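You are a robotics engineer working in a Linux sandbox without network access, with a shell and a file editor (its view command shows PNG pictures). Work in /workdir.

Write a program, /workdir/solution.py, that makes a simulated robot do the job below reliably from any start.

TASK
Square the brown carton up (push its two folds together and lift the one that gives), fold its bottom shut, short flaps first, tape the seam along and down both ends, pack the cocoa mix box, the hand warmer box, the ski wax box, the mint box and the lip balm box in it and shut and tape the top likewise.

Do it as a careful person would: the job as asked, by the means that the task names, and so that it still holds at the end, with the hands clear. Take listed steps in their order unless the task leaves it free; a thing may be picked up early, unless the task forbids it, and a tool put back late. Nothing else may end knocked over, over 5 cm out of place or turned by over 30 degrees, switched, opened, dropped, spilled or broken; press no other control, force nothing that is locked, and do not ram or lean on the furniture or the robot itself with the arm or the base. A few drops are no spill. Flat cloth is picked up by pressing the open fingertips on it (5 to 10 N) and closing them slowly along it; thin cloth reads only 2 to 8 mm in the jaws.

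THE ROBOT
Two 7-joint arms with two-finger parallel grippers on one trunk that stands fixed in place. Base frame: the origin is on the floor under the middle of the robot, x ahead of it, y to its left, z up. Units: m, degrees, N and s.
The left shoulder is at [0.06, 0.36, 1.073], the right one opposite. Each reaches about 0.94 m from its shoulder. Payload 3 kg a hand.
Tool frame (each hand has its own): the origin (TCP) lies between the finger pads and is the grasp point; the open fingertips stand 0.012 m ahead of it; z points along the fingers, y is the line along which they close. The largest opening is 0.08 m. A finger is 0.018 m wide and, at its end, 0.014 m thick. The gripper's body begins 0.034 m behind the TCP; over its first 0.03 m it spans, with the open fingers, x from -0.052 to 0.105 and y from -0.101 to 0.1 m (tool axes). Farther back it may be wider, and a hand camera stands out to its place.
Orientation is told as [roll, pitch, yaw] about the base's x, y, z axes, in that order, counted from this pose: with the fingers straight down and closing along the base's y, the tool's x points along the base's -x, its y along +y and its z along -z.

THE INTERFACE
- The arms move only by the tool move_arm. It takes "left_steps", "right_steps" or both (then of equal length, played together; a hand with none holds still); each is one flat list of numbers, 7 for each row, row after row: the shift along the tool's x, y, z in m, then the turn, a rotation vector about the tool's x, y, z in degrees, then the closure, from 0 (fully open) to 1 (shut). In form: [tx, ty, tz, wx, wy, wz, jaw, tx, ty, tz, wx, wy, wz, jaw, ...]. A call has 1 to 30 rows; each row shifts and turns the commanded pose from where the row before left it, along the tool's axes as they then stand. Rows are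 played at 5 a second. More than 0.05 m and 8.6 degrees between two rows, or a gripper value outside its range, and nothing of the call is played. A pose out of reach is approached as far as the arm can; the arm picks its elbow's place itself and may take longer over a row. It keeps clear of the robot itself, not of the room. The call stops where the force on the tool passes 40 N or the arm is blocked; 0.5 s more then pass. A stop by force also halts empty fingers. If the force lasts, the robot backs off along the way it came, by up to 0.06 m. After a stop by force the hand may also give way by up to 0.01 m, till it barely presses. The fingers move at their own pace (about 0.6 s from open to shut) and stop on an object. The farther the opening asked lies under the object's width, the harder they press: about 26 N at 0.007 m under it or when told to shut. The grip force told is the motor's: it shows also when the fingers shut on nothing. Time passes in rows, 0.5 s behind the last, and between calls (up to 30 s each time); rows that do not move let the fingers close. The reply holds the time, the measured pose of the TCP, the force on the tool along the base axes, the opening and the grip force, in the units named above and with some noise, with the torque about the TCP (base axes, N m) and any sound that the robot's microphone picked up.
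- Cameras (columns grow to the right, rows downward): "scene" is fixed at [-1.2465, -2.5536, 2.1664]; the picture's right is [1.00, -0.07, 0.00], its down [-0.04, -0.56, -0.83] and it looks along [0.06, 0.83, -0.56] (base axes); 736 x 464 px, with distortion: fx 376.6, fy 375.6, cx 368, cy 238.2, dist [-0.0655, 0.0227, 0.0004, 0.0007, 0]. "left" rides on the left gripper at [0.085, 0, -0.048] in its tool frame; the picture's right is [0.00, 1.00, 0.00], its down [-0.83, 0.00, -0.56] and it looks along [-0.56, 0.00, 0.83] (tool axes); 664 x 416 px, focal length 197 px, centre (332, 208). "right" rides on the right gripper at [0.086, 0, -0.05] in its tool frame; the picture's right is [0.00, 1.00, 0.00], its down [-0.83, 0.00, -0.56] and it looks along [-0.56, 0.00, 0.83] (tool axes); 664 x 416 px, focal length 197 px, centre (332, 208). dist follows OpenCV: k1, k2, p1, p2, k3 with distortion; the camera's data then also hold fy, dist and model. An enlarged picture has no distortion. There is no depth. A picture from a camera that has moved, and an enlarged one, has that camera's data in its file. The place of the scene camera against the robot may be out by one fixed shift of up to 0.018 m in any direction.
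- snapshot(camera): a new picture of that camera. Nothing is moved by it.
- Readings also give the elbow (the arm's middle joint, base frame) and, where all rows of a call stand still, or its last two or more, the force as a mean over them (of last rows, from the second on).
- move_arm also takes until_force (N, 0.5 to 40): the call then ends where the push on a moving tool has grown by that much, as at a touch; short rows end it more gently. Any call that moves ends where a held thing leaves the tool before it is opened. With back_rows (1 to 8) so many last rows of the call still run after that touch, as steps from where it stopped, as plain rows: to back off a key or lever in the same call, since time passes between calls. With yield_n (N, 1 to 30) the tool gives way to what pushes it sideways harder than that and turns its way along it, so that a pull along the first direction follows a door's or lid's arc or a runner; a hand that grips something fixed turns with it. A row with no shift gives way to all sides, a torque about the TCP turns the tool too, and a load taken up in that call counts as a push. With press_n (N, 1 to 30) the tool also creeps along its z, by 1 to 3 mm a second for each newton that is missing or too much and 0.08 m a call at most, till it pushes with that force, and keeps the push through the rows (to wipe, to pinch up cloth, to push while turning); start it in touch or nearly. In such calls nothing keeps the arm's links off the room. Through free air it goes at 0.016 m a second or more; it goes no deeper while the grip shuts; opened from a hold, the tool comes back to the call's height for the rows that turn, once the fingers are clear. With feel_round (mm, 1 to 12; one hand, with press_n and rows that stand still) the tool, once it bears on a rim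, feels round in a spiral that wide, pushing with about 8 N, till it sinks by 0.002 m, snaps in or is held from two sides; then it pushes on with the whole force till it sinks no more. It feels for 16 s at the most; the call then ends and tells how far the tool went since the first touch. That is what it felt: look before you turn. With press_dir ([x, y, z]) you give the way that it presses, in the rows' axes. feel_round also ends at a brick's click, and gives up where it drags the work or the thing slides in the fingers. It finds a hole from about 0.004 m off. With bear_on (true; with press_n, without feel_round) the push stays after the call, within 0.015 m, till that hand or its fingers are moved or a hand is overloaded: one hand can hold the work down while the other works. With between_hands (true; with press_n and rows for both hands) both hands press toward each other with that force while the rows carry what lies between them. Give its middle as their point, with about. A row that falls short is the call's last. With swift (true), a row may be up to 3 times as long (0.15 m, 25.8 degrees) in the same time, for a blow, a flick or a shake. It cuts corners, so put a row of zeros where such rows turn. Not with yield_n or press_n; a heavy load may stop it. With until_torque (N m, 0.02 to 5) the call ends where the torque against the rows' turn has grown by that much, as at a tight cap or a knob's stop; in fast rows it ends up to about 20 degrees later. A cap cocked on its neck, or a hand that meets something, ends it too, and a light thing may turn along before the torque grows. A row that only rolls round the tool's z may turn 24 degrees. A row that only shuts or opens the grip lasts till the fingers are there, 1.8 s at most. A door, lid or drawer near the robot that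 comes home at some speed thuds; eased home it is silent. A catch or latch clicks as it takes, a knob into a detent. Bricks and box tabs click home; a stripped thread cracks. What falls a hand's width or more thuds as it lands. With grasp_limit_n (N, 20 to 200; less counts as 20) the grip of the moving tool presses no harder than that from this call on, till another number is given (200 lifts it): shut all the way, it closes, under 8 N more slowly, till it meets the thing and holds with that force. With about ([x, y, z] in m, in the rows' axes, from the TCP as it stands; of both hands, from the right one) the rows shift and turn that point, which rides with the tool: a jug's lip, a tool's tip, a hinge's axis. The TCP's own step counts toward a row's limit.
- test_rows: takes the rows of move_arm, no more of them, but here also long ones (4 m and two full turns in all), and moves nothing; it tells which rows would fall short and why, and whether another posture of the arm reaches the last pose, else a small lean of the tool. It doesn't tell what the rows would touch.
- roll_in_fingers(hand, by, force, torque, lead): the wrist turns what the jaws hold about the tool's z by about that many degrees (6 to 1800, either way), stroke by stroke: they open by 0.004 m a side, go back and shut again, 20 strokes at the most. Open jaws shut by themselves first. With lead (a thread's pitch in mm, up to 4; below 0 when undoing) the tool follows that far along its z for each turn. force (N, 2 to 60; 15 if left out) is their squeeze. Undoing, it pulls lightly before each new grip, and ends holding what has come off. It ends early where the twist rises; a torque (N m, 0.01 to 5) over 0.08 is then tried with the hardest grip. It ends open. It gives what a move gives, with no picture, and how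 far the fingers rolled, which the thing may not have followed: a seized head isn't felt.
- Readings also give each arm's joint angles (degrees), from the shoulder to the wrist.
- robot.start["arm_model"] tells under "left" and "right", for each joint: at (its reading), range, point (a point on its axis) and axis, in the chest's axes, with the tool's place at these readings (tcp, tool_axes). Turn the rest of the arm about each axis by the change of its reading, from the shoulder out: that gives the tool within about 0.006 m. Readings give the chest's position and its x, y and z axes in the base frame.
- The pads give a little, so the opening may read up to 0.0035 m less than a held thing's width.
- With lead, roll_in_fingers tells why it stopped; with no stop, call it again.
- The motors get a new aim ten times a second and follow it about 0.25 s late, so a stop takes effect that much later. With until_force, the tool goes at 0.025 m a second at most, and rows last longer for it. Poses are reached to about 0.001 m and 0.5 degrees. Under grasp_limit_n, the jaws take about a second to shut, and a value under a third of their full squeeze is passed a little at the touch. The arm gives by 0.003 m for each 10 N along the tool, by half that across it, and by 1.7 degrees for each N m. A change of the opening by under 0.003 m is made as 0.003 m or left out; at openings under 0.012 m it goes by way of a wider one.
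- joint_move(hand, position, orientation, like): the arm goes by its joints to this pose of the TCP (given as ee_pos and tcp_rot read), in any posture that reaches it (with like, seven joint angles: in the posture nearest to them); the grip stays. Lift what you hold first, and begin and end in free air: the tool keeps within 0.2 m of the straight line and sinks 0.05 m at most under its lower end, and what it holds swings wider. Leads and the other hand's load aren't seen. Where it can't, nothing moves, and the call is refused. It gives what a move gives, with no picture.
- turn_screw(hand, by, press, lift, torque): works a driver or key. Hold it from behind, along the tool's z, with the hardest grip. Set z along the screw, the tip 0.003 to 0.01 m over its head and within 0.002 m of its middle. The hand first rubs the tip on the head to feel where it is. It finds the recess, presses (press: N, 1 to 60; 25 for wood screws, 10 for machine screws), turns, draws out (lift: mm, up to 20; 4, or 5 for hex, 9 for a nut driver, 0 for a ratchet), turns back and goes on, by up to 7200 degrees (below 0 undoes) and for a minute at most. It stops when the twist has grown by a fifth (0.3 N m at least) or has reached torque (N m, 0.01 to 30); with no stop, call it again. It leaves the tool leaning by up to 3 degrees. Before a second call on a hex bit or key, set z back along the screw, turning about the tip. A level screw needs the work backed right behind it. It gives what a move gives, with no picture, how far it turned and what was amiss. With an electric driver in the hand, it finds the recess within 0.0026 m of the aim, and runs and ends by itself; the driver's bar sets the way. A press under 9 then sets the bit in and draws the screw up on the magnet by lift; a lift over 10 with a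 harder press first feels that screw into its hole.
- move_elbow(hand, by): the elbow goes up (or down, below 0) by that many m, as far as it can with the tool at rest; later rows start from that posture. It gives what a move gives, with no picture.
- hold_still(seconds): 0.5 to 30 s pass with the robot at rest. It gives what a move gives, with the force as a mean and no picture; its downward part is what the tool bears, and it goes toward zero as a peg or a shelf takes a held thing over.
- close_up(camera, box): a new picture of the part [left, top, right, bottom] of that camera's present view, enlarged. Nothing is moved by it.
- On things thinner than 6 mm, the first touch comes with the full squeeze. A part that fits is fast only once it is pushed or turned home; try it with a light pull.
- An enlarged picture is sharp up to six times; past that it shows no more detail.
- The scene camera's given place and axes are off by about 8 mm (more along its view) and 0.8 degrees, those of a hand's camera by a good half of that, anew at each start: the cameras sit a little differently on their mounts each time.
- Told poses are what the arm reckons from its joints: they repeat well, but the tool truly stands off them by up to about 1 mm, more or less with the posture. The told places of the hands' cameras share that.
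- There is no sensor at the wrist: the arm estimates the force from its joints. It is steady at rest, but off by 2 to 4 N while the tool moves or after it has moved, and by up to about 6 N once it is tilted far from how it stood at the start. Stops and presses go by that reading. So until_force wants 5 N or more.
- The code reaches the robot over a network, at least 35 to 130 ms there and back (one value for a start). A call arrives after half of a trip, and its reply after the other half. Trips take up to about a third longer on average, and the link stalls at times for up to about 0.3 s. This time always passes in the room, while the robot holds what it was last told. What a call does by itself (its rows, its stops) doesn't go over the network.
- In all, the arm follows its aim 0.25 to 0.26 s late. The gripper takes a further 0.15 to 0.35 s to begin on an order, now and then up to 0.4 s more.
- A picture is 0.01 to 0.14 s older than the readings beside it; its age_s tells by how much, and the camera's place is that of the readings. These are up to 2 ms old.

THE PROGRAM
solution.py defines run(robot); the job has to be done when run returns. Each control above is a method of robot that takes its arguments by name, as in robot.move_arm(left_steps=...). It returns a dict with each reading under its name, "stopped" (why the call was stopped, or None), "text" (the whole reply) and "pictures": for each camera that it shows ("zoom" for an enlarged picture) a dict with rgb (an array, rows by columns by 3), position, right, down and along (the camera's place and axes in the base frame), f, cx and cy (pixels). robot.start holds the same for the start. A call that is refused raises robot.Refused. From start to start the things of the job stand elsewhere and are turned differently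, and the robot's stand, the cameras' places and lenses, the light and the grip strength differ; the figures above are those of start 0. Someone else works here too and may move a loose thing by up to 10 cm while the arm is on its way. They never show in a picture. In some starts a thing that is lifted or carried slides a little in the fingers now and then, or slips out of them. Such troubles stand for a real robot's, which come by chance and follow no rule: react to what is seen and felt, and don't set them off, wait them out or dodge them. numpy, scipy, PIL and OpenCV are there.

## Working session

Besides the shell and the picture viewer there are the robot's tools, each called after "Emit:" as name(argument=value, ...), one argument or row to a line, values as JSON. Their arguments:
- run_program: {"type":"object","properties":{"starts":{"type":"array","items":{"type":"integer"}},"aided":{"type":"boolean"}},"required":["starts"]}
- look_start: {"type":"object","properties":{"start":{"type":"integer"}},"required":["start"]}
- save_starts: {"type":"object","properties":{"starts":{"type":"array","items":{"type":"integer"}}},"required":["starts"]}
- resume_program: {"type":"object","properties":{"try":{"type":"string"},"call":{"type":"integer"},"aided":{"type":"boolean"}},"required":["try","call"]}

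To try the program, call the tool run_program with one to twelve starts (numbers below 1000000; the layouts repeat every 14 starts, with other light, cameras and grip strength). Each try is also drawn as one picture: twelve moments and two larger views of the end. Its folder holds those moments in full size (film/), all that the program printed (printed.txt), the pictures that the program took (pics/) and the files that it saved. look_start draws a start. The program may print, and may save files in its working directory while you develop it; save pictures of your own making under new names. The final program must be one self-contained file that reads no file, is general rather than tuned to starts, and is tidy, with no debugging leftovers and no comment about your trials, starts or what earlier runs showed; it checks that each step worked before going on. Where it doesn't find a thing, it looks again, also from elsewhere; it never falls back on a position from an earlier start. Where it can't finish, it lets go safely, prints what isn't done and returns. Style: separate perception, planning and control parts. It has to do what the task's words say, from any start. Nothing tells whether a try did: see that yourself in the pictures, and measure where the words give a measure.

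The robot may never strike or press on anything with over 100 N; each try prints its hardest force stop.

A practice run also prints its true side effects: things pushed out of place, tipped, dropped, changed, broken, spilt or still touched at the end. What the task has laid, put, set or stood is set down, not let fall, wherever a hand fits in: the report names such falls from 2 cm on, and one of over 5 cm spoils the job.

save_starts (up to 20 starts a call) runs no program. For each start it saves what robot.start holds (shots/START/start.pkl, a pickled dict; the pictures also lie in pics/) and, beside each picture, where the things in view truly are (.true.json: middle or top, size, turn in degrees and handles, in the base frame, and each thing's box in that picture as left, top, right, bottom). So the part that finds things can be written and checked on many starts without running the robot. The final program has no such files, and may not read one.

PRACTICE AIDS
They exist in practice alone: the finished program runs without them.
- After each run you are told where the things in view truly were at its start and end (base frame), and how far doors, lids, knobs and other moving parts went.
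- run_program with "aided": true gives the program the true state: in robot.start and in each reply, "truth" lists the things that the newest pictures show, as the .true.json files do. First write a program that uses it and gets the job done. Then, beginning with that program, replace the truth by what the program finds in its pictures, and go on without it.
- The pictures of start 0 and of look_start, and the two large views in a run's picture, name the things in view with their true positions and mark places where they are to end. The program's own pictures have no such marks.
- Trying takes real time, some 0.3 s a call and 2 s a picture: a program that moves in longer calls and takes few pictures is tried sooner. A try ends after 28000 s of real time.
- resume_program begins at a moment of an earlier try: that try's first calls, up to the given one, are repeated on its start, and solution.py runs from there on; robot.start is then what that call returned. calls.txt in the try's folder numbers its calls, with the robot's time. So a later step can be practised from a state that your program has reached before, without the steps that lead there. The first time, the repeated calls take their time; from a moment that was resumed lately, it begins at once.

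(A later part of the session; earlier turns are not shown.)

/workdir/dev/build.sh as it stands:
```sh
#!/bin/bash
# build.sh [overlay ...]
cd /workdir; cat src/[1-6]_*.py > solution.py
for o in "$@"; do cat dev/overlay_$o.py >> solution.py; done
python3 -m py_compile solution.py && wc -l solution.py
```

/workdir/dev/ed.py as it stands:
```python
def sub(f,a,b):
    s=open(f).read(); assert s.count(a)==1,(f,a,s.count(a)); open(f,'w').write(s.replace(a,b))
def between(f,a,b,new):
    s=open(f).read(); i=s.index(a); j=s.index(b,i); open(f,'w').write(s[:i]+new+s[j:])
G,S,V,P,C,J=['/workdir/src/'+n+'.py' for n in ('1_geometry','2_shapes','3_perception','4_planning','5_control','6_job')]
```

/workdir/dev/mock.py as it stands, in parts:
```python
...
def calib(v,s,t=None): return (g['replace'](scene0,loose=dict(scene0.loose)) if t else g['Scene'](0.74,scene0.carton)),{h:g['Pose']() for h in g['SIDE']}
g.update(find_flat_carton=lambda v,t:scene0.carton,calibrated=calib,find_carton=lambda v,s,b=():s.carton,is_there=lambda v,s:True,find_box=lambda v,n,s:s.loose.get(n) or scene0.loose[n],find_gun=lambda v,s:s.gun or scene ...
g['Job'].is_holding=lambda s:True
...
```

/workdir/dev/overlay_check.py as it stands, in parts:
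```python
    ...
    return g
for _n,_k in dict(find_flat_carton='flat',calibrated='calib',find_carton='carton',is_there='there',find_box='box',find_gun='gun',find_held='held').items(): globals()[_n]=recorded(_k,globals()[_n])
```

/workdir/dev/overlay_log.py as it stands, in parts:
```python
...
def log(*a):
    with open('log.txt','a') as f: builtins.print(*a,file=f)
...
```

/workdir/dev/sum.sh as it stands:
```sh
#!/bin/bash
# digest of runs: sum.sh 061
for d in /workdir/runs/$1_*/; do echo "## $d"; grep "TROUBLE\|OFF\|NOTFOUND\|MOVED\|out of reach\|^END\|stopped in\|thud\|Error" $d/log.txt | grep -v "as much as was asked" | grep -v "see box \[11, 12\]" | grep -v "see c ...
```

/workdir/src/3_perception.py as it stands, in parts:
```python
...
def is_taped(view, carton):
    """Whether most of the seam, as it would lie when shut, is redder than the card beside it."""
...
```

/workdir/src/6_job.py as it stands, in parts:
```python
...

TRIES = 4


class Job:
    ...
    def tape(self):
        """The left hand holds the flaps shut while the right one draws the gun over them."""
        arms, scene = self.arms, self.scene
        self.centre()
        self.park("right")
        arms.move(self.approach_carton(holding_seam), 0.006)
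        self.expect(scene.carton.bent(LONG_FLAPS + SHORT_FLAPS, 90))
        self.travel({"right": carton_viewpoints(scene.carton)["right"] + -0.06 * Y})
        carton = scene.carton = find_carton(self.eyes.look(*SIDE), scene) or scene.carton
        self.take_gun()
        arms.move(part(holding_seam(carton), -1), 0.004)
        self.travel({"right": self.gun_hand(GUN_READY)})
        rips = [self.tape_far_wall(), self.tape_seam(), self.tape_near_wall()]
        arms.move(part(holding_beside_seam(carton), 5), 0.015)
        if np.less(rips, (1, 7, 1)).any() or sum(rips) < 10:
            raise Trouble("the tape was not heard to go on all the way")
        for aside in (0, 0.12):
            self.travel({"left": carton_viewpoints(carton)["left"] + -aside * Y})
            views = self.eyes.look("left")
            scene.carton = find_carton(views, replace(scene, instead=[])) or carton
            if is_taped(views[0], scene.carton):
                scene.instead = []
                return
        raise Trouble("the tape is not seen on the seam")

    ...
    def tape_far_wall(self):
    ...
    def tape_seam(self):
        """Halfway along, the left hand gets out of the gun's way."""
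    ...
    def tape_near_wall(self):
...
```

```bash
cd /workdir && python3 - <<'E'
import sys; sys.path.insert(0,'dev')
from ed import *
sub(J,'''        rips = [self.tape_far_wall(), self.tape_seam(), self.tape_near_wall()]
''','''        heard = len(arms.heard)
        rips = [self.tape_far_wall(), self.tape_seam(), self.tape_near_wall()]
''')
sub(J,'''        if np.less(rips, (1, 7, 1)).any() or sum(rips) < 10:
''','''        unbroken = " ".join(arms.heard[heard:]).partition("snap")[0]
        if not all(rips) or unbroken.count("rip") < LEAST_RIPS:
''')
sub(J,'TRIES = 4\n','TRIES = 4\nLEAST_RIPS = 10  # that a whole strip of tape makes as it is laid, before its end snaps\n')
sub('dev/mock.py',"is_there=lambda v,s:True,","is_there=lambda v,s:True,is_taped=lambda v,c:True,")
sub('dev/overlay_check.py',"for _n,_k in dict(","_is_taped=is_taped\ndef is_taped(v,c):\n    r=_is_taped(v,c); log('   see taped',r); return r\nfor _n,_k in dict(")
E
dev/build.sh log check && python3 dev/mock.py | tail -3
```

```text
2170 solution.py
  367 t0.0 park>travel l[560,280,1080]F[0,0,0]w80 q[0,0,0,120,0,60,0] r[560,-400,1080]F[0,0,0]w80 q[0,0,0,120,0,60,0]  heard: rip, rip, rip, rip
END call 367 t 0.0 real 21 cpu 21
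mock done
```

Emit:
run_program(
  starts=[3,1,9,2],
  aided=true,
)

```text
start 3: the program ran to its end; ended at 1103 s after 505 calls; force stops 2, the hardest at 40 N; side effects: none; picture: runs/062_start3/film.png
truly, at the start (base frame, m): brown carton middle [0.679, 0.067, 0.742], turned -81.0 degrees; cocoa mix box middle [0.898, 0.119, 0.758], turned 177.0 degrees; brown carton inside top [0.635, 0.06, 0.818], turned -81.0 degrees; hand warmer box middle [0.858, 0.254, 0.758], turned 3.0 degrees; ski wax box middle [0.712, 0.27, 0.754], turned 112.0 degrees; mint box middle [0.772, -0.265, 0.752], turned 131.0 degrees; lip balm box middle [0.588, -0.274, 0.751], turned -33.0 degrees; brown carton back bottom flap middle [0.615, -0.095, 0.751], turned to 0.0 degrees (shut 90.0, open 0.0); brown carton back wall middle [0.703, -0.081, 0.751], turned to 178.0 degrees (shut 90.0, open 0.0); brown carton left bottom flap middle [0.59, 0.088, 0.748], turned to 0.0 degrees (shut 90.0, open 0.0); brown carton left wall middle [0.673, 0.102, 0.748], turned to 2.0 degrees (shut 90.0, open 0.0); brown carton front bottom flap middle [0.591, 0.053, 0.742], turned to 0.0 degrees (shut 90.0, open 0.0); brown carton back top flap middle [0.791, -0.066, 0.751], turned to 0.0 degrees (shut 90.0, open 0.0); red tape gun middle [0.743, -0.401, 0.769], turned 2.0 degrees; brown carton left top flap middle [0.757, 0.116, 0.748], turned to 0.0 degrees (shut 90.0, open 0.0); brown carton front top flap middle [0.767, 0.082, 0.742], turned to 0.0 degrees (shut 90.0, open 0.0)
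truly, at the end (base frame, m): brown carton middle [0.676, 0.013, 0.792], turned -12.0 degrees; brown carton back top flap middle [0.658, -0.101, 0.843], turned to 90.2 degrees (shut 90.0, open 0.0); brown carton left top flap middle [0.591, -0.046, 0.839], turned to 89.9 degrees (shut 90.0, open 0.0); brown carton back wall middle [0.65, -0.139, 0.792], turned to 92.2 degrees (shut 90.0, open 0.0); brown carton front top flap middle [0.668, -0.025, 0.843], turned to 90.2 degrees (shut 90.0, open 0.0); brown carton left wall middle [0.554, -0.04, 0.792], turned to 87.8 degrees (shut 90.0, open 0.0); red tape gun middle [0.751, -0.4, 0.769], turned 3.0 degrees
truly, parts that move: brown carton back bottom flap turns from 90 (shut) to 0 (open) degrees: 0 at the start, -124 to 90.3 on the way, 90 at the end; brown carton back wall turns from 90 (shut) to 0 (open) degrees: 178 at the start, 45 to 178 on the way, 92.2 at the end; brown carton left bottom flap turns from 90 (shut) to 0 (open) degrees: 0 at the start, 0 to 101.4 on the way, 89.7 at the end; brown carton left wall turns from 90 (shut) to 0 (open) degrees: 2 at the start, 2 to 135 on the way, 87.8 at the end; brown carton front bottom flap turns from 90 (shut) to 0 (open) degrees: 0 at the start, -121.6 to 90.4 on the way, 90 at the end; brown carton back top flap turns from 90 (shut) to 0 (open) degrees: 0 at the start, -119 to 90.3 on the way, 90.2 at the end; brown carton left top flap turns from 90 (shut) to 0 (open) degrees: 0 at the start, 0 to 98.9 on the way, 89.9 at the end; brown carton front top flap turns from 90 (shut) to 0 (open) degrees: 0 at the start, -117.3 to 90.3 on the way, 90.2 at the end
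Trying to tape the top: the tape was not heard to go on all the way.
Trying to tape the top: stopped in row 1 (right hand): the force on the tool passed its limit at 40 N (the readings are from after the stop); the commanded pose is now the measured one.
Trying to tape the top: stopped in row 1 (right hand): the force on the tool passed its limit at 40 N (the readings are from after the stop); the commanded pose is now the measured one.
Trying to tape the top: the tape was not heard to go on all the way.
Not done: tape the top; put the tape gun back from the top.

start 1: the program ran to its end; ended at 923 s after 383 calls; force stops 0; side effects: none; picture: runs/062_start1/film.png
truly, at the start (base frame, m): cocoa mix box middle [0.849, 0.264, 0.758], turned -6.0 degrees; brown carton inside top [0.669, -0.079, 0.818], turned -101.0 degrees; hand warmer box middle [0.692, 0.3, 0.758], turned -97.0 degrees; ski wax box middle [0.732, 0.169, 0.754], turned -167.0 degrees; mint box middle [0.666, -0.411, 0.752], turned -19.0 degrees; lip balm box middle [0.867, -0.255, 0.751], turned 98.0 degrees; brown carton back bottom flap middle [0.597, -0.218, 0.751], turned to 0.0 degrees (shut 90.0, open 0.0); brown carton back wall middle [0.685, -0.234, 0.751], turned to 178.0 degrees (shut 90.0, open 0.0); brown carton back top flap middle [0.772, -0.251, 0.751], turned to 0.0 degrees (shut 90.0, open 0.0); brown carton front bottom flap middle [0.625, -0.07, 0.742], turned to 0.0 degrees (shut 90.0, open 0.0); brown carton left bottom flap middle [0.636, -0.037, 0.748], turned to 0.0 degrees (shut 90.0, open 0.0); brown carton left wall middle [0.719, -0.052, 0.748], turned to 2.0 degrees (shut 90.0, open 0.0); brown carton front top flap middle [0.8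, -0.103, 0.742], turned to 0.0 degrees (shut 90.0, open 0.0); brown carton left top flap middle [0.803, -0.068, 0.748], turned to 0.0 degrees (shut 90.0, open 0.0); red tape gun middle [0.8, -0.545, 0.769], turned 3.0 degrees
truly, at the end (base frame, m): brown carton middle [0.681, 0.014, 0.792], turned -15.0 degrees; cocoa mix box middle [0.818, 0.275, 0.758], turned 0.0 degrees; brown carton inside top [0.661, -0.06, 0.748], turned -15.0 degrees; hand warmer box middle [0.692, 0.3, 0.758], turned -97.0 degrees; ski wax box middle [0.74, 0.173, 0.754], turned 60.0 degrees; mint box middle [0.716, -0.45, 0.752], turned 89.0 degrees; lip balm box middle [0.617, -0.471, 0.751], turned 1.0 degrees; brown carton back top flap middle [0.633, -0.167, 0.861], turned to -62.1 degrees (shut 90.0, open 0.0); brown carton front top flap middle [0.69, 0.046, 0.863], turned to -58.4 degrees (shut 90.0, open 0.0); brown carton left top flap middle [0.554, -0.031, 0.877], turned to 0.0 degrees (shut 90.0, open 0.0); brown carton back wall middle [0.642, -0.134, 0.792], turned to 90.3 degrees (shut 90.0, open 0.0); brown carton right top flap middle [0.769, -0.089, 0.877], turned to 0.1 degrees (shut 90.0, open 0.0); brown carton left wall middle [0.554, -0.031, 0.792], turned to 89.7 degrees (shut 90.0, open 0.0); brown carton back bottom flap middle [0.652, -0.097, 0.742], turned to 90.2 degrees (shut 90.0, open 0.0); brown carton left bottom flap middle [0.591, -0.04, 0.746], turned to 89.9 degrees (shut 90.0, open 0.0); brown carton front bottom flap middle [0.671, -0.023, 0.742], turned to 90.2 degrees (shut 90.0, open 0.0)
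truly, parts that move: brown carton back bottom flap turns from 90 (shut) to 0 (open) degrees: 0 at the start, -121 to 90.3 on the way, 90.2 at the end; brown carton back wall turns from 90 (shut) to 0 (open) degrees: 178 at the start, 45 to 178 on the way, 90.3 at the end; brown carton back top flap turns from 90 (shut) to 0 (open) degrees: 0 at the start, -104.9 to 3.9 on the way, -62.1 at the end; brown carton front bottom flap turns from 90 (shut) to 0 (open) degrees: 0 at the start, -125 to 90.4 on the way, 90.2 at the end; brown carton left bottom flap turns from 90 (shut) to 0 (open) degrees: 0 at the start, 0 to 103.9 on the way, 89.9 at the end; brown carton left wall turns from 90 (shut) to 0 (open) degrees: 2 at the start, 2 to 135 on the way, 89.7 at the end; brown carton front top flap turns from 90 (shut) to 0 (open) degrees: 0 at the start, -99 to 1.5 on the way, -58.4 at the end; brown carton left top flap turns from 90 (shut) to 0 (open) degrees: 0 at the start, 0 to 0 on the way, 0 at the end
Trying to pack the cocoa mix box: the carton is not seen.
Trying to pack the cocoa mix box: the carton is not seen.
Trying to pack the cocoa mix box: the carton is not seen.
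Trying to pack the cocoa mix box: the carton is not seen.
Not done: pack the cocoa mix box; pack the hand warmer box; pack the ski wax box; pack the mint box; pack the lip balm box; fold the short top flaps; fold the long top flaps; tape the top; put the tape gun back from the top.

start 9: the program ran to its end; ended at 839 s after 378 calls; force stops 1, the hardest at 40 N; side effects: none; picture: runs/062_start9/film.png
truly, at the start (base frame, m): cocoa mix box middle [0.899, 0.164, 0.758], turned 90.0 degrees; brown carton inside top [0.672, 0.02, 0.818], turned -93.0 degrees; hand warmer box middle [0.608, 0.223, 0.758], turned -82.0 degrees; ski wax box middle [0.784, 0.203, 0.754], turned -53.0 degrees; mint box middle [0.71, -0.298, 0.752], turned 3.0 degrees; lip balm box middle [0.838, -0.31, 0.751], turned 138.0 degrees; brown carton back bottom flap middle [0.62, -0.128, 0.751], turned to 0.0 degrees (shut 90.0, open 0.0); brown carton back wall middle [0.709, -0.133, 0.751], turned to 178.0 degrees (shut 90.0, open 0.0); brown carton left bottom flap middle [0.634, 0.057, 0.748], turned to 0.0 degrees (shut 90.0, open 0.0); brown carton front bottom flap middle [0.628, 0.022, 0.742], turned to 0.0 degrees (shut 90.0, open 0.0); brown carton back top flap middle [0.797, -0.137, 0.751], turned to 0.0 degrees (shut 90.0, open 0.0); brown carton left wall middle [0.719, 0.052, 0.748], turned to 2.0 degrees (shut 90.0, open 0.0); red tape gun middle [0.716, -0.469, 0.769], turned 11.0 degrees; brown carton left top flap middle [0.803, 0.048, 0.748], turned to 0.0 degrees (shut 90.0, open 0.0); brown carton front top flap middle [0.805, 0.012, 0.742], turned to 0.0 degrees (shut 90.0, open 0.0)
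truly, at the end (base frame, m): brown carton middle [0.68, 0.014, 0.792], turned -15.0 degrees; cocoa mix box middle [0.815, 0.299, 0.758], turned 0.0 degrees; brown carton inside top [0.661, -0.06, 0.748], turned -15.0 degrees; hand warmer box middle [0.608, 0.223, 0.758], turned -82.0 degrees; ski wax box middle [0.79, 0.198, 0.754], turned 0.0 degrees; mint box middle [0.641, -0.318, 0.752], turned 1.0 degrees; lip balm box middle [0.838, -0.31, 0.751], turned 138.0 degrees; brown carton back top flap middle [0.632, -0.168, 0.859], turned to -65.4 degrees (shut 90.0, open 0.0); brown carton front top flap middle [0.689, 0.048, 0.859], turned to -64.5 degrees (shut 90.0, open 0.0); brown carton left top flap middle [0.552, -0.032, 0.877], turned to 0.0 degrees (shut 90.0, open 0.0); brown carton back wall middle [0.641, -0.134, 0.792], turned to 90.1 degrees (shut 90.0, open 0.0); brown carton right top flap middle [0.769, -0.088, 0.877], turned to 0.1 degrees (shut 90.0, open 0.0); brown carton left wall middle [0.552, -0.032, 0.792], turned to 89.9 degrees (shut 90.0, open 0.0); brown carton left bottom flap middle [0.589, -0.041, 0.746], turned to 89.9 degrees (shut 90.0, open 0.0); brown carton front bottom flap middle [0.671, -0.023, 0.742], turned to 90.2 degrees (shut 90.0, open 0.0); brown carton back bottom flap middle [0.651, -0.097, 0.742], turned to 90.2 degrees (shut 90.0, open 0.0)
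truly, parts that move: brown carton back bottom flap turns from 90 (shut) to 0 (open) degrees: 0 at the start, -123.8 to 90.3 on the way, 90.2 at the end; brown carton back wall turns from 90 (shut) to 0 (open) degrees: 178 at the start, 45 to 178 on the way, 90.1 at the end; brown carton left bottom flap turns from 90 (shut) to 0 (open) degrees: 0 at the start, 0 to 103.3 on the way, 89.9 at the end; brown carton front bottom flap turns from 90 (shut) to 0 (open) degrees: 0 at the start, -121.7 to 90.5 on the way, 90.2 at the end; brown carton back top flap turns from 90 (shut) to 0 (open) degrees: 0 at the start, -110.1 to 4.5 on the way, -65.4 at the end; brown carton left wall turns from 90 (shut) to 0 (open) degrees: 2 at the start, 2 to 135 on the way, 89.9 at the end; brown carton left top flap turns from 90 (shut) to 0 (open) degrees: 0 at the start, 0 to 0 on the way, 0 at the end; brown carton front top flap turns from 90 (shut) to 0 (open) degrees: 0 at the start, -108.7 to 0.8 on the way, -64.5 at the end
Trying to make room for the carton: stopped in row 5 (left hand): the held thing left the tool; the commanded pose is now the measured one.
Trying to make room for the carton: stopped in row 7 (right hand): the force on the tool passed its limit at 40 N (the readings are from after the stop); the commanded pose is now the measured one.
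Trying to pack the cocoa mix box: the carton is not seen.
Trying to pack the cocoa mix box: the carton is not seen.
Trying to pack the cocoa mix box: the carton is not seen.
Trying to pack the cocoa mix box: the carton is not seen.
Not done: pack the cocoa mix box; pack the hand warmer box; pack the ski wax box; pack the mint box; pack the lip balm box; fold the short top flaps; fold the long top flaps; tape the top; put the tape gun back from the top.

start 2: the program ran to its end; ended at 1821 s after 549 calls; force stops 0; side effects: cocoa mix box was let fall 2 cm into its place; ski wax box was let fall 3 cm into its place; picture: runs/062_start2/film.png
truly, at the start (base frame, m): cocoa mix box middle [0.808, 0.173, 0.758], turned 16.0 degrees; brown carton inside top [0.694, 0.0, 0.818], turned -94.0 degrees; hand warmer box middle [0.797, 0.358, 0.758], turned 83.0 degrees; ski wax box middle [0.679, 0.274, 0.754], turned 168.0 degrees; mint box middle [0.651, -0.325, 0.752], turned 24.0 degrees; lip balm box middle [0.774, -0.324, 0.751], turned 139.0 degrees; brown carton back bottom flap middle [0.64, -0.147, 0.751], turned to 0.0 degrees (shut 90.0, open 0.0); brown carton back wall middle [0.729, -0.153, 0.751], turned to 178.0 degrees (shut 90.0, open 0.0); brown carton left bottom flap middle [0.656, 0.038, 0.748], turned to 0.0 degrees (shut 90.0, open 0.0); brown carton front bottom flap middle [0.65, 0.003, 0.742], turned to 0.0 degrees (shut 90.0, open 0.0); brown carton back top flap middle [0.818, -0.158, 0.751], turned to 0.0 degrees (shut 90.0, open 0.0); brown carton left wall middle [0.741, 0.032, 0.748], turned to 2.0 degrees (shut 90.0, open 0.0); red tape gun middle [0.834, -0.473, 0.769], turned -12.0 degrees
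truly, at the end (base frame, m): brown carton middle [0.699, 0.009, 0.792], turned -15.0 degrees; brown carton right top flap middle [0.751, -0.084, 0.839], turned to 89.7 degrees (shut 90.0, open 0.0); brown carton back top flap middle [0.671, -0.103, 0.843], turned to 90.0 degrees (shut 90.0, open 0.0); brown carton front top flap middle [0.689, -0.028, 0.843], turned to 89.9 degrees (shut 90.0, open 0.0); brown carton back wall middle [0.661, -0.14, 0.792], turned to 90.5 degrees (shut 90.0, open 0.0); brown carton right wall middle [0.788, -0.094, 0.792], turned to 89.5 degrees (shut 90.0, open 0.0); brown carton left top flap middle [0.609, -0.047, 0.839], turned to 89.7 degrees (shut 90.0, open 0.0); leaflet middle [1.005, -0.141, 0.873], turned -102.0 degrees; brown carton left wall middle [0.571, -0.037, 0.792], turned to 89.5 degrees (shut 90.0, open 0.0); red tape gun middle [0.839, -0.475, 0.769], turned -11.0 degrees
truly, parts that move: brown carton back bottom flap turns from 90 (shut) to 0 (open) degrees: 0 at the start, -124.3 to 90.3 on the way, 90 at the end; brown carton back wall turns from 90 (shut) to 0 (open) degrees: 178 at the start, 45 to 178 on the way, 90.5 at the end; brown carton left bottom flap turns from 90 (shut) to 0 (open) degrees: 0 at the start, 0 to 100.6 on the way, 89.7 at the end; brown carton front bottom flap turns from 90 (shut) to 0 (open) degrees: 0 at the start, -118.8 to 90.4 on the way, 90 at the end; brown carton back top flap turns from 90 (shut) to 0 (open) degrees: 0 at the start, -113.5 to 90 on the way, 90 at the end; brown carton left wall turns from 90 (shut) to 0 (open) degrees: 2 at the start, 2 to 135 on the way, 89.5 at the end; brown carton left top flap turns from 90 (shut) to 0 (open) degrees: 0 at the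 start, 0 to 90 on the way, 89.7 at the end; brown carton front top flap turns from 90 (shut) to 0 (open) degrees: 0 at the start, -112.5 to 89.9 on the way, 89.9 at the end
Trying to tape the top: the carton is not seen.
Trying to tape the top: the tape was not heard to go on all the way.
Trying to tape the top: the carton is not seen.
Trying to tape the top: the carton is not seen.
Trying to let go: the carton is not seen.
Trying to let go: the carton is not seen.
Trying to let go: the carton is not seen.
Trying to let go: the carton is not seen.
Not done: tape the top; put the tape gun back from the top.
```

```bash
cd /workdir; dev/sum.sh 062 180
```

```text
## /workdir/runs/062_start1/
   see carton [229, 230]: standing[657,-59,740] yaw-15.5 skew0.9 [-2,-5,8,1,81,90,91,90] ag0.74 OFF[-4,1,0]-1 fl8  
   see carton [240, 241]: standing[657,-61,740] yaw-14.7 skew-0.8 [-64,-81,6,0,81,90,91,90] ag0.69 OFF[-5,-1,0]1 fl19  
   see carton [254, 255]: None 4s NOTFOUND 
   see carton [257, 258]: None 5s NOTFOUND 
   see carton [260, 261]: None 7s NOTFOUND 
   see carton [263, 264]: None 10s NOTFOUND 
TROUBLE pack the cocoa mix box the carton is not seen
   see held [267]: cocoa mix box[815,276,797] yaw-179.9 tilt0 ag0.94 moved[0,0,-1][0,-1,0] OFF[-1,-1,-5]0 fl0  
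   see carton [273, 274]: standing[658,-58,740] yaw-15.3 skew0.4 [-56,-77,7,0,81,90,91,90] ag0.74 OFF[-4,2,0]-0 fl16  
   see carton [289, 290]: None 3s NOTFOUND 
   see carton [292, 293]: None 5s NOTFOUND 
   see carton [295, 296]: None 7s NOTFOUND 
   see carton [298, 299]: None 9s NOTFOUND 
TROUBLE pack the cocoa mix box the carton is not seen
   see held [302]: cocoa mix box[815,275,796] yaw179.8 tilt1 ag0.95 moved[1,1,-2][1,-1,0] OFF[-1,-1,-5]0 fl0  
   see carton [308, 309]: standing[656,-60,740] yaw-16.4 skew-0.3 [-71,-63,7,1,81,90,91,90] ag0.72 OFF[-6,0,0]-1 fl13 45s 
   see carton [324, 325]: None 4s NOTFOUND 
   see carton [327, 328]: None 6s NOTFOUND 
   see carton [330, 331]: None 8s NOTFOUND 
   see carton [333, 334]: None 10s NOTFOUND 
TROUBLE pack the cocoa mix box the carton is not seen
   see held [337]: cocoa mix box[816,275,796] yaw179.8 tilt1 ag0.97 moved[0,0,-2][0,-1,0] OFF[-1,0,-5]0 fl0  
   see carton [343, 344]: standing[657,-61,740] yaw-15.3 skew-0.6 [-68,-80,8,0,81,90,91,90] ag0.71 OFF[-5,-1,0]-0 fl19 3s 
   see carton [361, 362]: None 3s NOTFOUND 
   see carton [364, 365]: None 6s NOTFOUND 
   see carton [367, 368]: None 8s NOTFOUND 
   see carton [370, 371]: None 10s NOTFOUND 
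TROUBLE pack the cocoa mix box the carton is not seen
   see held [374]: cocoa mix box[815,275,797] yaw-179.8 tilt1 ag0.95 moved[1,-1,-2][0,-1,0] OFF[-2,-1,-4]0 fl0  
   see carton [380, 381]: standing[657,-58,740] yaw-15.4 skew0.4 [-57,-77,8,0,81,90,91,90] ag0.75 OFF[-4,2,0]-0 fl16  
END call 383 t 919.1 real 1217 cpu 199
## /workdir/runs/062_start2/
   see held [41]: lip balm box[762,-349,795] yaw179.1 tilt4 ag0.75 moved[3,-2,4][0,-4,-1] OFF[-4,1,4]0 fl0  
   see carton [198]: standing[673,-55,740] yaw-8.0 skew1.2 [86,90,90,82,0,0,0,0] ag0.78 MOVED 0.015 6  
   see carton [261, 262]: None 3s NOTFOUND 
   see box [306]: ski wax box[628,-28,761] yaw-170.9 tilt0 ag0.97 MOVED 0.012 1  
   see carton [374, 375]: standing[672,-62,740] yaw-15.6 skew1.0 [92,93,89,82,86,90,90,82] ag0.76 MOVED 0.015 0 OFF[-1,1,0]-1 fl59 38s 
   see carton [380, 381]: standing[672,-62,740] yaw-15.4 skew0.9 [86,87,90,78,86,90,90,82] ag0.74 OFF[-1,1,0]-1 fl52  
   see carton [394, 395]: None 5s NOTFOUND 
   see carton [397, 398]: None 8s NOTFOUND 
   see carton [400, 401]: None 12s NOTFOUND 
   see carton [403, 404]: None 16s NOTFOUND 
TROUBLE tape the top the carton is not seen
   see carton [406, 407]: standing[659,-58,740] yaw-15.8 skew-1.2 [41,83,91,77,86,90,90,82] ag0.74 OFF[-3,0,0]-1 fl49  
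   see carton [414, 415]: standing[659,-58,740] yaw-15.8 skew-1.7 [41,84,88,77,86,90,90,82] ag0.72 OFF[-3,0,0]-1 fl50  
   see carton [421, 422]: standing[653,-62,740] yaw-14.4 skew-0.6 [86,89,88,90,86,90,90,82] ag0.84 OFF[-8,-4,0]0 fl2  
   see held [436]: tape gun[791,-101,895] yaw-176.1 tilt88 ag0.67 moved[-3,-2,5][0,-2,-1] OFF[0,-3,1]7 fl0  
TROUBLE tape the top the tape was not heard to go on all the way
   see carton [479, 480]: None 62s NOTFOUND 
   see carton [482, 483]: None 117s NOTFOUND 
   see carton [485, 486]: None 159s NOTFOUND 
   see carton [488, 489]: None 214s NOTFOUND 
TROUBLE recover the carton is not seen
   see carton [491, 492]: None 62s NOTFOUND 
   see carton [494, 495]: None 113s NOTFOUND 
   see carton [497, 498]: None 156s NOTFOUND 
   see carton [500, 501]: None 211s NOTFOUND 
TROUBLE recover the carton is not seen
   see carton [503, 504]: None 58s NOTFOUND 
   see carton [506, 507]: None 116s NOTFOUND 
   see carton [509, 510]: None 167s NOTFOUND 
   see carton [512, 513]: None 219s NOTFOUND 
TROUBLE recover the carton is not seen
   see carton [515, 516]: None 58s NOTFOUND 
   see carton [518, 519]: None 111s NOTFOUND 
   see carton [521, 522]: None 155s NOTFOUND 
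   see carton [524, 525]: None 196s NOTFOUND 
TROUBLE recover the carton is not seen
   see carton [527, 528]: None 51s NOTFOUND 
   see carton [530, 531]: None 104s NOTFOUND 
   see carton [533, 534]: None 151s NOTFOUND 
   see carton [536, 537]: None 194s NOTFOUND 
TROUBLE recover the carton is not seen
   see carton [539, 540]: None 53s NOTFOUND 
   see carton [542, 543]: None 106s NOTFOUND 
   see carton [545, 546]: None 151s NOTFOUND 
   see carton [548, 549]: None 205s NOTFOUND 
TROUBLE recover the carton is not seen
END call 549 t 1820.8 real 4914 cpu 3315
## /workdir/runs/062_start3/
   see held [133]: tape gun[794,-103,962] yaw-168.9 tilt88 ag0.74 moved[-1,-2,5][0,-3,0] OFF[0,0,1]8 fl0  
   see carton [249, 250]: None 3s NOTFOUND 
   see box [298]: mint box[743,-558,752] yaw55.6 tilt0 ag0.97 MOVED 0.096 176  
TROUBLE tape the top the tape was not heard to go on all the way
  420 t930.2 let_go>grip r[720,-418,759]F[-2,1,1]w48 q[-1,44,-4,107,14,17,-19] l wall88 [676,12,792]-12/90 stops so far: 1, the hardest at 40 N stopped in row 1 (right hand): the f
TROUBLE recover stopped in row 1 (right hand): the force on the tool passed its limit at 40 N (the readings are from after the stop); the commanded pose is now the measured one
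  427 t942.9 let_go>grip r[722,-419,758]F[0,-1,1]w48 q[-2,44,-3,107,12,17,-18] l wall88 [676,12,792]-12/90 stops so far: 2, the hardest at 40 N stopped in row 1 (right hand): the f
TROUBLE recover stopped in row 1 (right hand): the force on the tool passed its limit at 40 N (the readings are from after the stop); the commanded pose is now the measured one
   see held [459]: tape gun[800,-101,890] yaw-169.3 tilt88 ag0.82 moved[-1,-2,5][0,-3,-1] OFF[0,-2,0]10 fl0  
TROUBLE tape the top the tape was not heard to go on all the way
END call 505 t 1103.3 real 1484 cpu 49
## /workdir/runs/062_start9/
  31 t66.7 take_box>take_hold l[848,304,822]F[0,0,-2]w48 q[10,66,0,54,-34,64,-76]  stopped in row 5 (left hand): the held thing left the tool; the commanded pose is now the measure
TROUBLE make room for the carton stopped in row 5 (left hand): the held thing left the tool; the commanded pose is now the measured one
  58 t106.3 shift>take_box r[687,-298,776]F[2,0,2]w68 q[-3,40,9,108,-11,32,10]  [717,17,742]-93/0 stops so far: 1, the hardest at 40 N stopped in row 7 (right hand): the force on t
TROUBLE make room for the carton stopped in row 7 (right hand): the force on the tool passed its limit at 40 N (the readings are from after the stop); the commanded pose is now the
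   see box [64, 65]: mint box[640,-319,751] yaw179.3 tilt0 ag0.97 MOVED 0.073 4  
   see held [155]: tape gun[805,-101,959] yaw179.2 tilt89 ag0.83 moved[-1,-2,4][0,-1,-1] OFF[1,3,-1]-10 fl0  
   see carton [249, 250]: None 3s NOTFOUND 
   see carton [252, 253]: None 6s NOTFOUND 
   see carton [255, 256]: None 7s NOTFOUND 
   see carton [258, 259]: None 10s NOTFOUND 
TROUBLE pack the cocoa mix box the carton is not seen
   see carton [284, 285]: None 4s NOTFOUND 
   see carton [287, 288]: None 5s NOTFOUND 
   see carton [290, 291]: None 8s NOTFOUND 
   see carton [293, 294]: None 10s NOTFOUND 
TROUBLE pack the cocoa mix box the carton is not seen
   see carton [319, 320]: None 3s NOTFOUND 
   see carton [322, 323]: None 5s NOTFOUND 
   see carton [325, 326]: None 7s NOTFOUND 
   see carton [328, 329]: None 10s NOTFOUND 
TROUBLE pack the cocoa mix box the carton is not seen
   see carton [356, 357]: None 3s NOTFOUND 
   see carton [359, 360]: None 6s NOTFOUND 
   see carton [362, 363]: None 8s NOTFOUND 
   see carton [365, 366]: None 10s NOTFOUND 
TROUBLE pack the cocoa mix box the carton is not seen
END call 378 t 835.5 real 1092 cpu 160
```

```bash
cd /workdir; wc -l src/*.py; ls dev; ls runs | tail -20; cp -r src bak/src_ctx11a
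```

```text
  156 src/1_geometry.py
  184 src/2_shapes.py
  422 src/3_perception.py
  586 src/4_planning.py
  107 src/5_control.py
  564 src/6_job.py
 2019 total
base0.py
build.sh
dv.py
ed.py
kin.py
last.sh
lay.py
m.py
mock.py
mounts.pkl
overlay_check.py
overlay_exp.py
overlay_log.py
overlay_truth.py
overlay_zoom.py
p1.py
p2.py
p3.py
p4.py
p5.py
p6.py
p7.py
plan_test.py
pt.py
pv.py
q.py
resume.py
show.sh
steps.py
sum.sh
t1.py
t2.py
t3.py
t4.py
t5.py
t6.py
t7.py
tools.py
truth.py
056_start2
056_start3
056_start9
057_start1
057_start2
057_start3
057_start9
058_start2
059_start1
059_start3
060_start1
060_start3
061_start1
061_start2
061_start3
061_start9
062_start1
062_start2
062_start3
062_start9
```

```bash
cd /workdir; cat src/1_geometry.py src/2_shapes.py
```

```text
"""Erects a flat carton, tapes its bottom, packs five boxes in it and tapes its top.

Parts: geometry, the shapes of the things, perception, planning, control, and the job that
ties them together. Units are metres, degrees, newtons and seconds.
"""

from contextlib import suppress
from copy import copy
from dataclasses import dataclass, field, replace
from functools import cached_property, lru_cache
from itertools import islice, product
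from operator import itemgetter

import cv2
import numpy as np
from scipy.spatial.transform import Rotation


# ======================================================================================
# Geometry
# ======================================================================================

X, Y, Z = np.eye(3)
DOWN = np.diag([-1.0, 1.0, -1.0])  # a tool with its fingers down, closing along y
SIDE = {"left": 1, "right": -1}
CUBE = np.array(list(product((-0.5, 0.5), repeat=3)))
QUARTER_TURNS = np.round(Rotation.create_group("O").as_matrix())  # those that keep a cube


class Trouble(Exception):
    """A step did not go as planned."""


def sin(angle):
    return np.sin(np.radians(angle))


def cos(angle):
    return np.cos(np.radians(angle))


def unit(vector):
    return vector / np.linalg.norm(vector)


def bearing(vector):
    return np.degrees(np.arctan2(vector[1], vector[0]))


def nearest(angle, centre, period=360):
    """The angle that equals the given one but for whole periods and lies nearest centre."""
    return centre + (angle - centre + period / 2) % period - period / 2


def turn(vector):
    """The matrix of a rotation vector."""
    return cv2.Rodrigues(np.radians(np.asarray(vector, float)))[0]


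def turn_vector(matrix):
    return Rotation.from_matrix(matrix).as_rotvec(degrees=True)


def tool(yaw=0.0, pitch=0.0, roll=0.0):
    """A hand's orientation. With a positive pitch its camera sinks and its fingers lead."""
    return turn(yaw * Z) @ turn(-pitch * Y) @ turn(roll * X) @ DOWN


def swing_and_twist(orientation):
    """A hand's orientation as a tilt from straight down and a turn about its fingers."""
    axis = np.cross(-Z, orientation[:, 2])
    length = np.linalg.norm(axis)
    swing = axis / max(length, 1e-9) * bearing((-orientation[2, 2], length))
    return swing, bearing((turn(-swing) @ orientation @ DOWN)[:, 0])


class Pose:
    """A place p and an orientation R; for a hand also the gap of its jaws (None: as it is)."""

    def __init__(self, p=(0, 0, 0), R=np.eye(3), gap=None):
        self.p, self.R, self.gap = np.array(p, float), R, gap

    def __matmul__(self, other):
        if isinstance(other, Pose):
            return Pose(self.p + self.R @ other.p, self.R @ other.R, other.gap)
        return self.p + np.asarray(other) @ self.R.T

    def __add__(self, shift):
        return Pose(self.p + shift, self.R, self.gap)

    @property
    def yaw(self):
        return bearing(self.R[:, 0])

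    def inverse(self):
        return Pose(-self.p @ self.R, self.R.T)

    def with_gap(self, gap):
        return Pose(self.p, self.R, gap)

    def toward(self, goal, share):
        return Pose(self.p + share * (goal.p - self.p),
                    self.R @ turn(share * turn_vector(self.R.T @ goal.R)),
                    self.gap if goal.gap is None else goal.gap)

    def apart(self, other):
        """The distance and the angle to another pose."""
        return np.linalg.norm(other.p - self.p), np.linalg.norm(turn_vector(self.R.T @ other.R))


def level(x=0.0, y=0.0, z=0.0, yaw=0.0):
    return Pose((x, y, z), turn(yaw * Z))


class Block:
    """A cuboid, given by the pose of its middle and its size."""

    def __init__(self, pose, size):
        self.pose, self.size = pose, np.array(size, float)

    @classmethod
    def spanning(cls, *ranges):
        return cls(Pose(np.mean(ranges, axis=1)), np.ptp(ranges, axis=1))

    def placed(self, frame):
        return Block(frame @ self.pose, self.size)

    def corners(self):
        return self.pose @ (CUBE * self.size)

    def surface(self, spacing=0.008):
        axes = [np.linspace(-0.5, 0.5, int(np.ceil(s / spacing)) + 1) for s in self.size]
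        grid = np.stack(np.meshgrid(*axes), axis=-1).reshape(-1, 3)
        return self.pose @ (grid[np.abs(grid).max(axis=1) > 0.499] * self.size)

    def distance(self, points):
        """From each point to the block; negative inside it."""
        beyond = np.abs((points - self.pose.p) @ self.pose.R) - self.size / 2
        return np.linalg.norm(np.maximum(beyond, 0), axis=1) + np.minimum(beyond.max(axis=1), 0)

    def hit(self, eye, rays):
        """How many of its own lengths each ray from an eye goes to meet the block, or inf."""
        start, way = (eye - self.pose.p) @ self.pose.R, self.pose.R.T @ rays.T + 1e-12
        middle, half = -start[:, None] / way, self.size[:, None] / 2 / np.abs(way)
        enter, leave = (middle - half).max(axis=0), (middle + half).min(axis=0)
        return np.where((0 < enter) & (enter < leave), enter, np.inf)


def clearance(points, blocks):
    return min((block.distance(points).min() for block in blocks), default=np.inf)


def first_hit(eye, rays, blocks):
    return np.min([block.hit(eye, rays) for block in blocks], axis=0)


# ======================================================================================
# Shapes: the hand and the things of the job
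# ======================================================================================

FULL_GAP = 0.08
TIP = 0.012  # the fingertips stand this far ahead of the TCP
FINGER_HALF = 0.009
PALM = [  # the hand's body, rear block, camera, its bracket and the wrist; with a point spacing
    (Block.spanning((-0.02, 0.02), (-0.102, 0.102), (-0.1, -0.034)), 0.011),
    (Block.spanning((-0.055, -0.02), (-0.016, 0.016), (-0.083, -0.047)), 0.012),
    (Block(Pose((0.0935, 0, -0.0688), turn(-25 * Y)), (0.028, 0.044, 0.025)), 0.012),
    (Block.spanning((0.02, 0.08), (-0.016, 0.016), (-0.09, -0.064)), 0.016),
    (Block.spanning((-0.05, 0.05), (-0.055, 0.055), (-0.26, -0.11)), 0.04)]

CARD = 0.004
INNER_LENGTH, INNER_WIDTH = 0.2195, 0.1505
LONG_HINGE, SHORT_HINGE = 0.0505, 0.047  # from the carton's middle, along its tube
FLAP = 0.076
FLAT_SKEW = 88.0
LEFT, RIGHT, FAR, NEAR = range(4)  # the flaps of the upper end of a standing carton
LONG_FLAPS, SHORT_FLAPS = [LEFT, RIGHT], [FAR, NEAR]

GOODS = {  # in packing order
    "cocoa mix box": ("blue", (0.105, 0.052, 0.036)),
    "hand warmer box": ("orange", (0.100, 0.052, 0.036)),
    "ski wax box": ("yellow", (0.095, 0.045, 0.028)),
    "mint box": ("green", (0.080, 0.046, 0.024)),
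    "lip balm box": ("red", (0.075, 0.040, 0.022)),
}

GUN_AXIS_HEIGHT = 0.029  # of the gun's middle plane when it lies on the table
ROLLER_RADIUS = 0.012
ROLL = [Block(level(-0.106, 0.0595, 0, yaw), (0.106, 0.0211, 0.048))  # bars that make up a disc
        for yaw in np.arange(0, 180, 22.5)]
ROLLER = [Block(level(yaw=yaw), (0.0235, 0.0097, 0.048)) for yaw in range(0, 180, 45)]
HANDLE = Block.spanning((-0.295, -0.163), (0.0215, 0.0435), (-0.015, 0.015))
GUN_HEAD = Block.spanning((-0.165, 0.012), (-0.012, 0.113), (-0.029, 0.029))


def finger_points(gap):
    """Points along the edges of both fingers, in the tool frame."""
    points = []
    for back in np.linspace(0, 0.046, 13):
        thickness = np.interp(back, [0.015, 0.032], [0.0145, 0.0265])
        half = FINGER_HALF + back / 30
        points += [(x * half, y * (gap / 2 + outer), TIP - back)
                   for x, y, outer in product((-1, 1), (-1, 1), (0, thickness))]
    return np.array(points)


@lru_cache(maxsize=None)
def palm_points():
    return np.vstack([block.surface(spacing) for block, spacing in PALM])


def hand_blocks(pose):
    fingers = [Block.spanning((-half, half), side * (pose.gap / 2 + np.array(across)), along)
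               for side in (1, -1) for half, across, along in (
                   (0.01, (-0.001, 0.017), (-0.008, TIP + 0.001)), (0.012, (0, 0.03), (-0.04, -0.008)))]
    return [block.placed(pose) for block in fingers + [block for block, _ in PALM]]


def hand_pose(reading, hand):
    angles = Rotation.from_euler("xyz", reading[hand + "_tcp_rot"], degrees=True)
    return Pose(reading[hand + "_ee_pos"], angles.as_matrix() @ DOWN,
                min(reading[hand + "_grip_width"], FULL_GAP))


def hand_points(pose):
    return pose @ np.vstack([finger_points(pose.gap), palm_points()])


@dataclass(frozen=True)
class Box:
    """One of the goods. Its pose is that of its middle, with x along its length."""
    name: str
    pose: Pose

    @property
    def size(self):
        return np.array(GOODS[self.name][1])

    def lies_flat(self):
        return abs(self.pose.R[2, 2]) > cos(8)

    def upright(self):
        """Its pose if it lay quite flat, with z up."""
        return level(*self.pose.p, self.pose.yaw)

    def blocks(self):
        return [Block(self.pose, self.size)]

    def parts(self):
        return [(GOODS[self.name][0], self.blocks()[0])]


@dataclass(frozen=True)
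class Gun:
    """The tape gun. Its pose is that of its roller, with x pointing away from the handle."""
    pose: Pose
    name = "tape gun"

    def blocks(self):
        return [HANDLE.placed(self.pose), GUN_HEAD.placed(self.pose)]

    def parts(self):
        return [("red", HANDLE.placed(self.pose)),
                *(("tape", bar.placed(self.pose)) for bar in ROLL + ROLLER)]


@dataclass(frozen=True)
class Carton:
    """The carton. Its pose lies on the table under its middle, x pointing off the robot.

    It is "flat", "lying" on a short wall with its tube along x, or "standing" with its long
    walls along x. Flaps are 0 in line with their wall and 90 when shut; the first four are
    those of the upper (or farther) end.
    """
    pose: Pose
    stance: str
    skew: float = 0.0
    flaps: np.ndarray = field(default_factory=lambda: np.zeros(8))
    name = "carton"

    @cached_property
    def _panels(self):
        """The long walls, the short walls and the flaps, about the middle."""
        leaning = turn(self.skew * X) @ Z
        long, short, tube = {"flat": (Y, leaning, X), "lying": (leaning, Y, X),
                             "standing": (X, turn(self.skew * Z) @ Y, Z)}[self.stance]
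        pairs = ((long, INNER_LENGTH, short, INNER_WIDTH, LONG_HINGE),
                 (short, INNER_WIDTH, long, INNER_LENGTH, SHORT_HINGE))
        walls, flaps = [], [None] * 8
        for index, (pair, side) in enumerate(product(pairs, (1, -1))):
            run, length, other, spacing, hinge = pair
            out = side * unit(other - run * (other @ run))
            middle = side * other * spacing / 2 + out * CARD / 2
            walls.append(Block(Pose(middle, np.column_stack([run, out, tube])),
                               (length, CARD, 2 * hinge)))
            for number, end in ((index, tube), (index + 4, -tube)):
                along = end * cos(self.flaps[number]) - out * sin(self.flaps[number])
                axes = np.column_stack([run, np.cross(along, run), along])
                flaps[number] = Block(Pose(middle + end * hinge + along * FLAP / 2, axes),
                                      (length - CARD, CARD, FLAP))
        return walls + flaps

    @cached_property
    def middle(self):
        return self.pose + Z * -min(panel.corners()[:, 2].min() for panel in self._panels)

    def blocks(self):
        return [panel.placed(self.middle) for panel in self._panels]

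    def parts(self):
        return [("brown", block) for block in self.blocks()]

    def is_open(self):
        """Whether it stands on a shut end, ready to be packed."""
        return self.stance == "standing" and self.flaps[4:].min() > 45

    def bent(self, numbers, angles):
        flaps = self.flaps.copy()
        flaps[numbers] = angles
        return replace(self, flaps=flaps)


@dataclass
class Scene:
    """What is known of the table and of the things on it."""
    table: float
    carton: Carton = None
    gun: Gun = None
    loose: dict = field(default_factory=dict)  # the boxes on the table, by name
    packed: dict = field(default_factory=dict)  # those in the carton, in its frame
    instead: list = field(default_factory=list)  # other shapes that the carton may be in
    missed: list = field(default_factory=list)  # hand poses that have proved out of reach

    def blocks(self, without=()):
        things = [self.carton, self.gun, *self.loose.values(),
                  *(Box(name, self.carton.pose @ box.pose) for name, box in self.packed.items())]
        return [block for thing in things if thing and thing.name not in without
                for block in thing.blocks()]
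```

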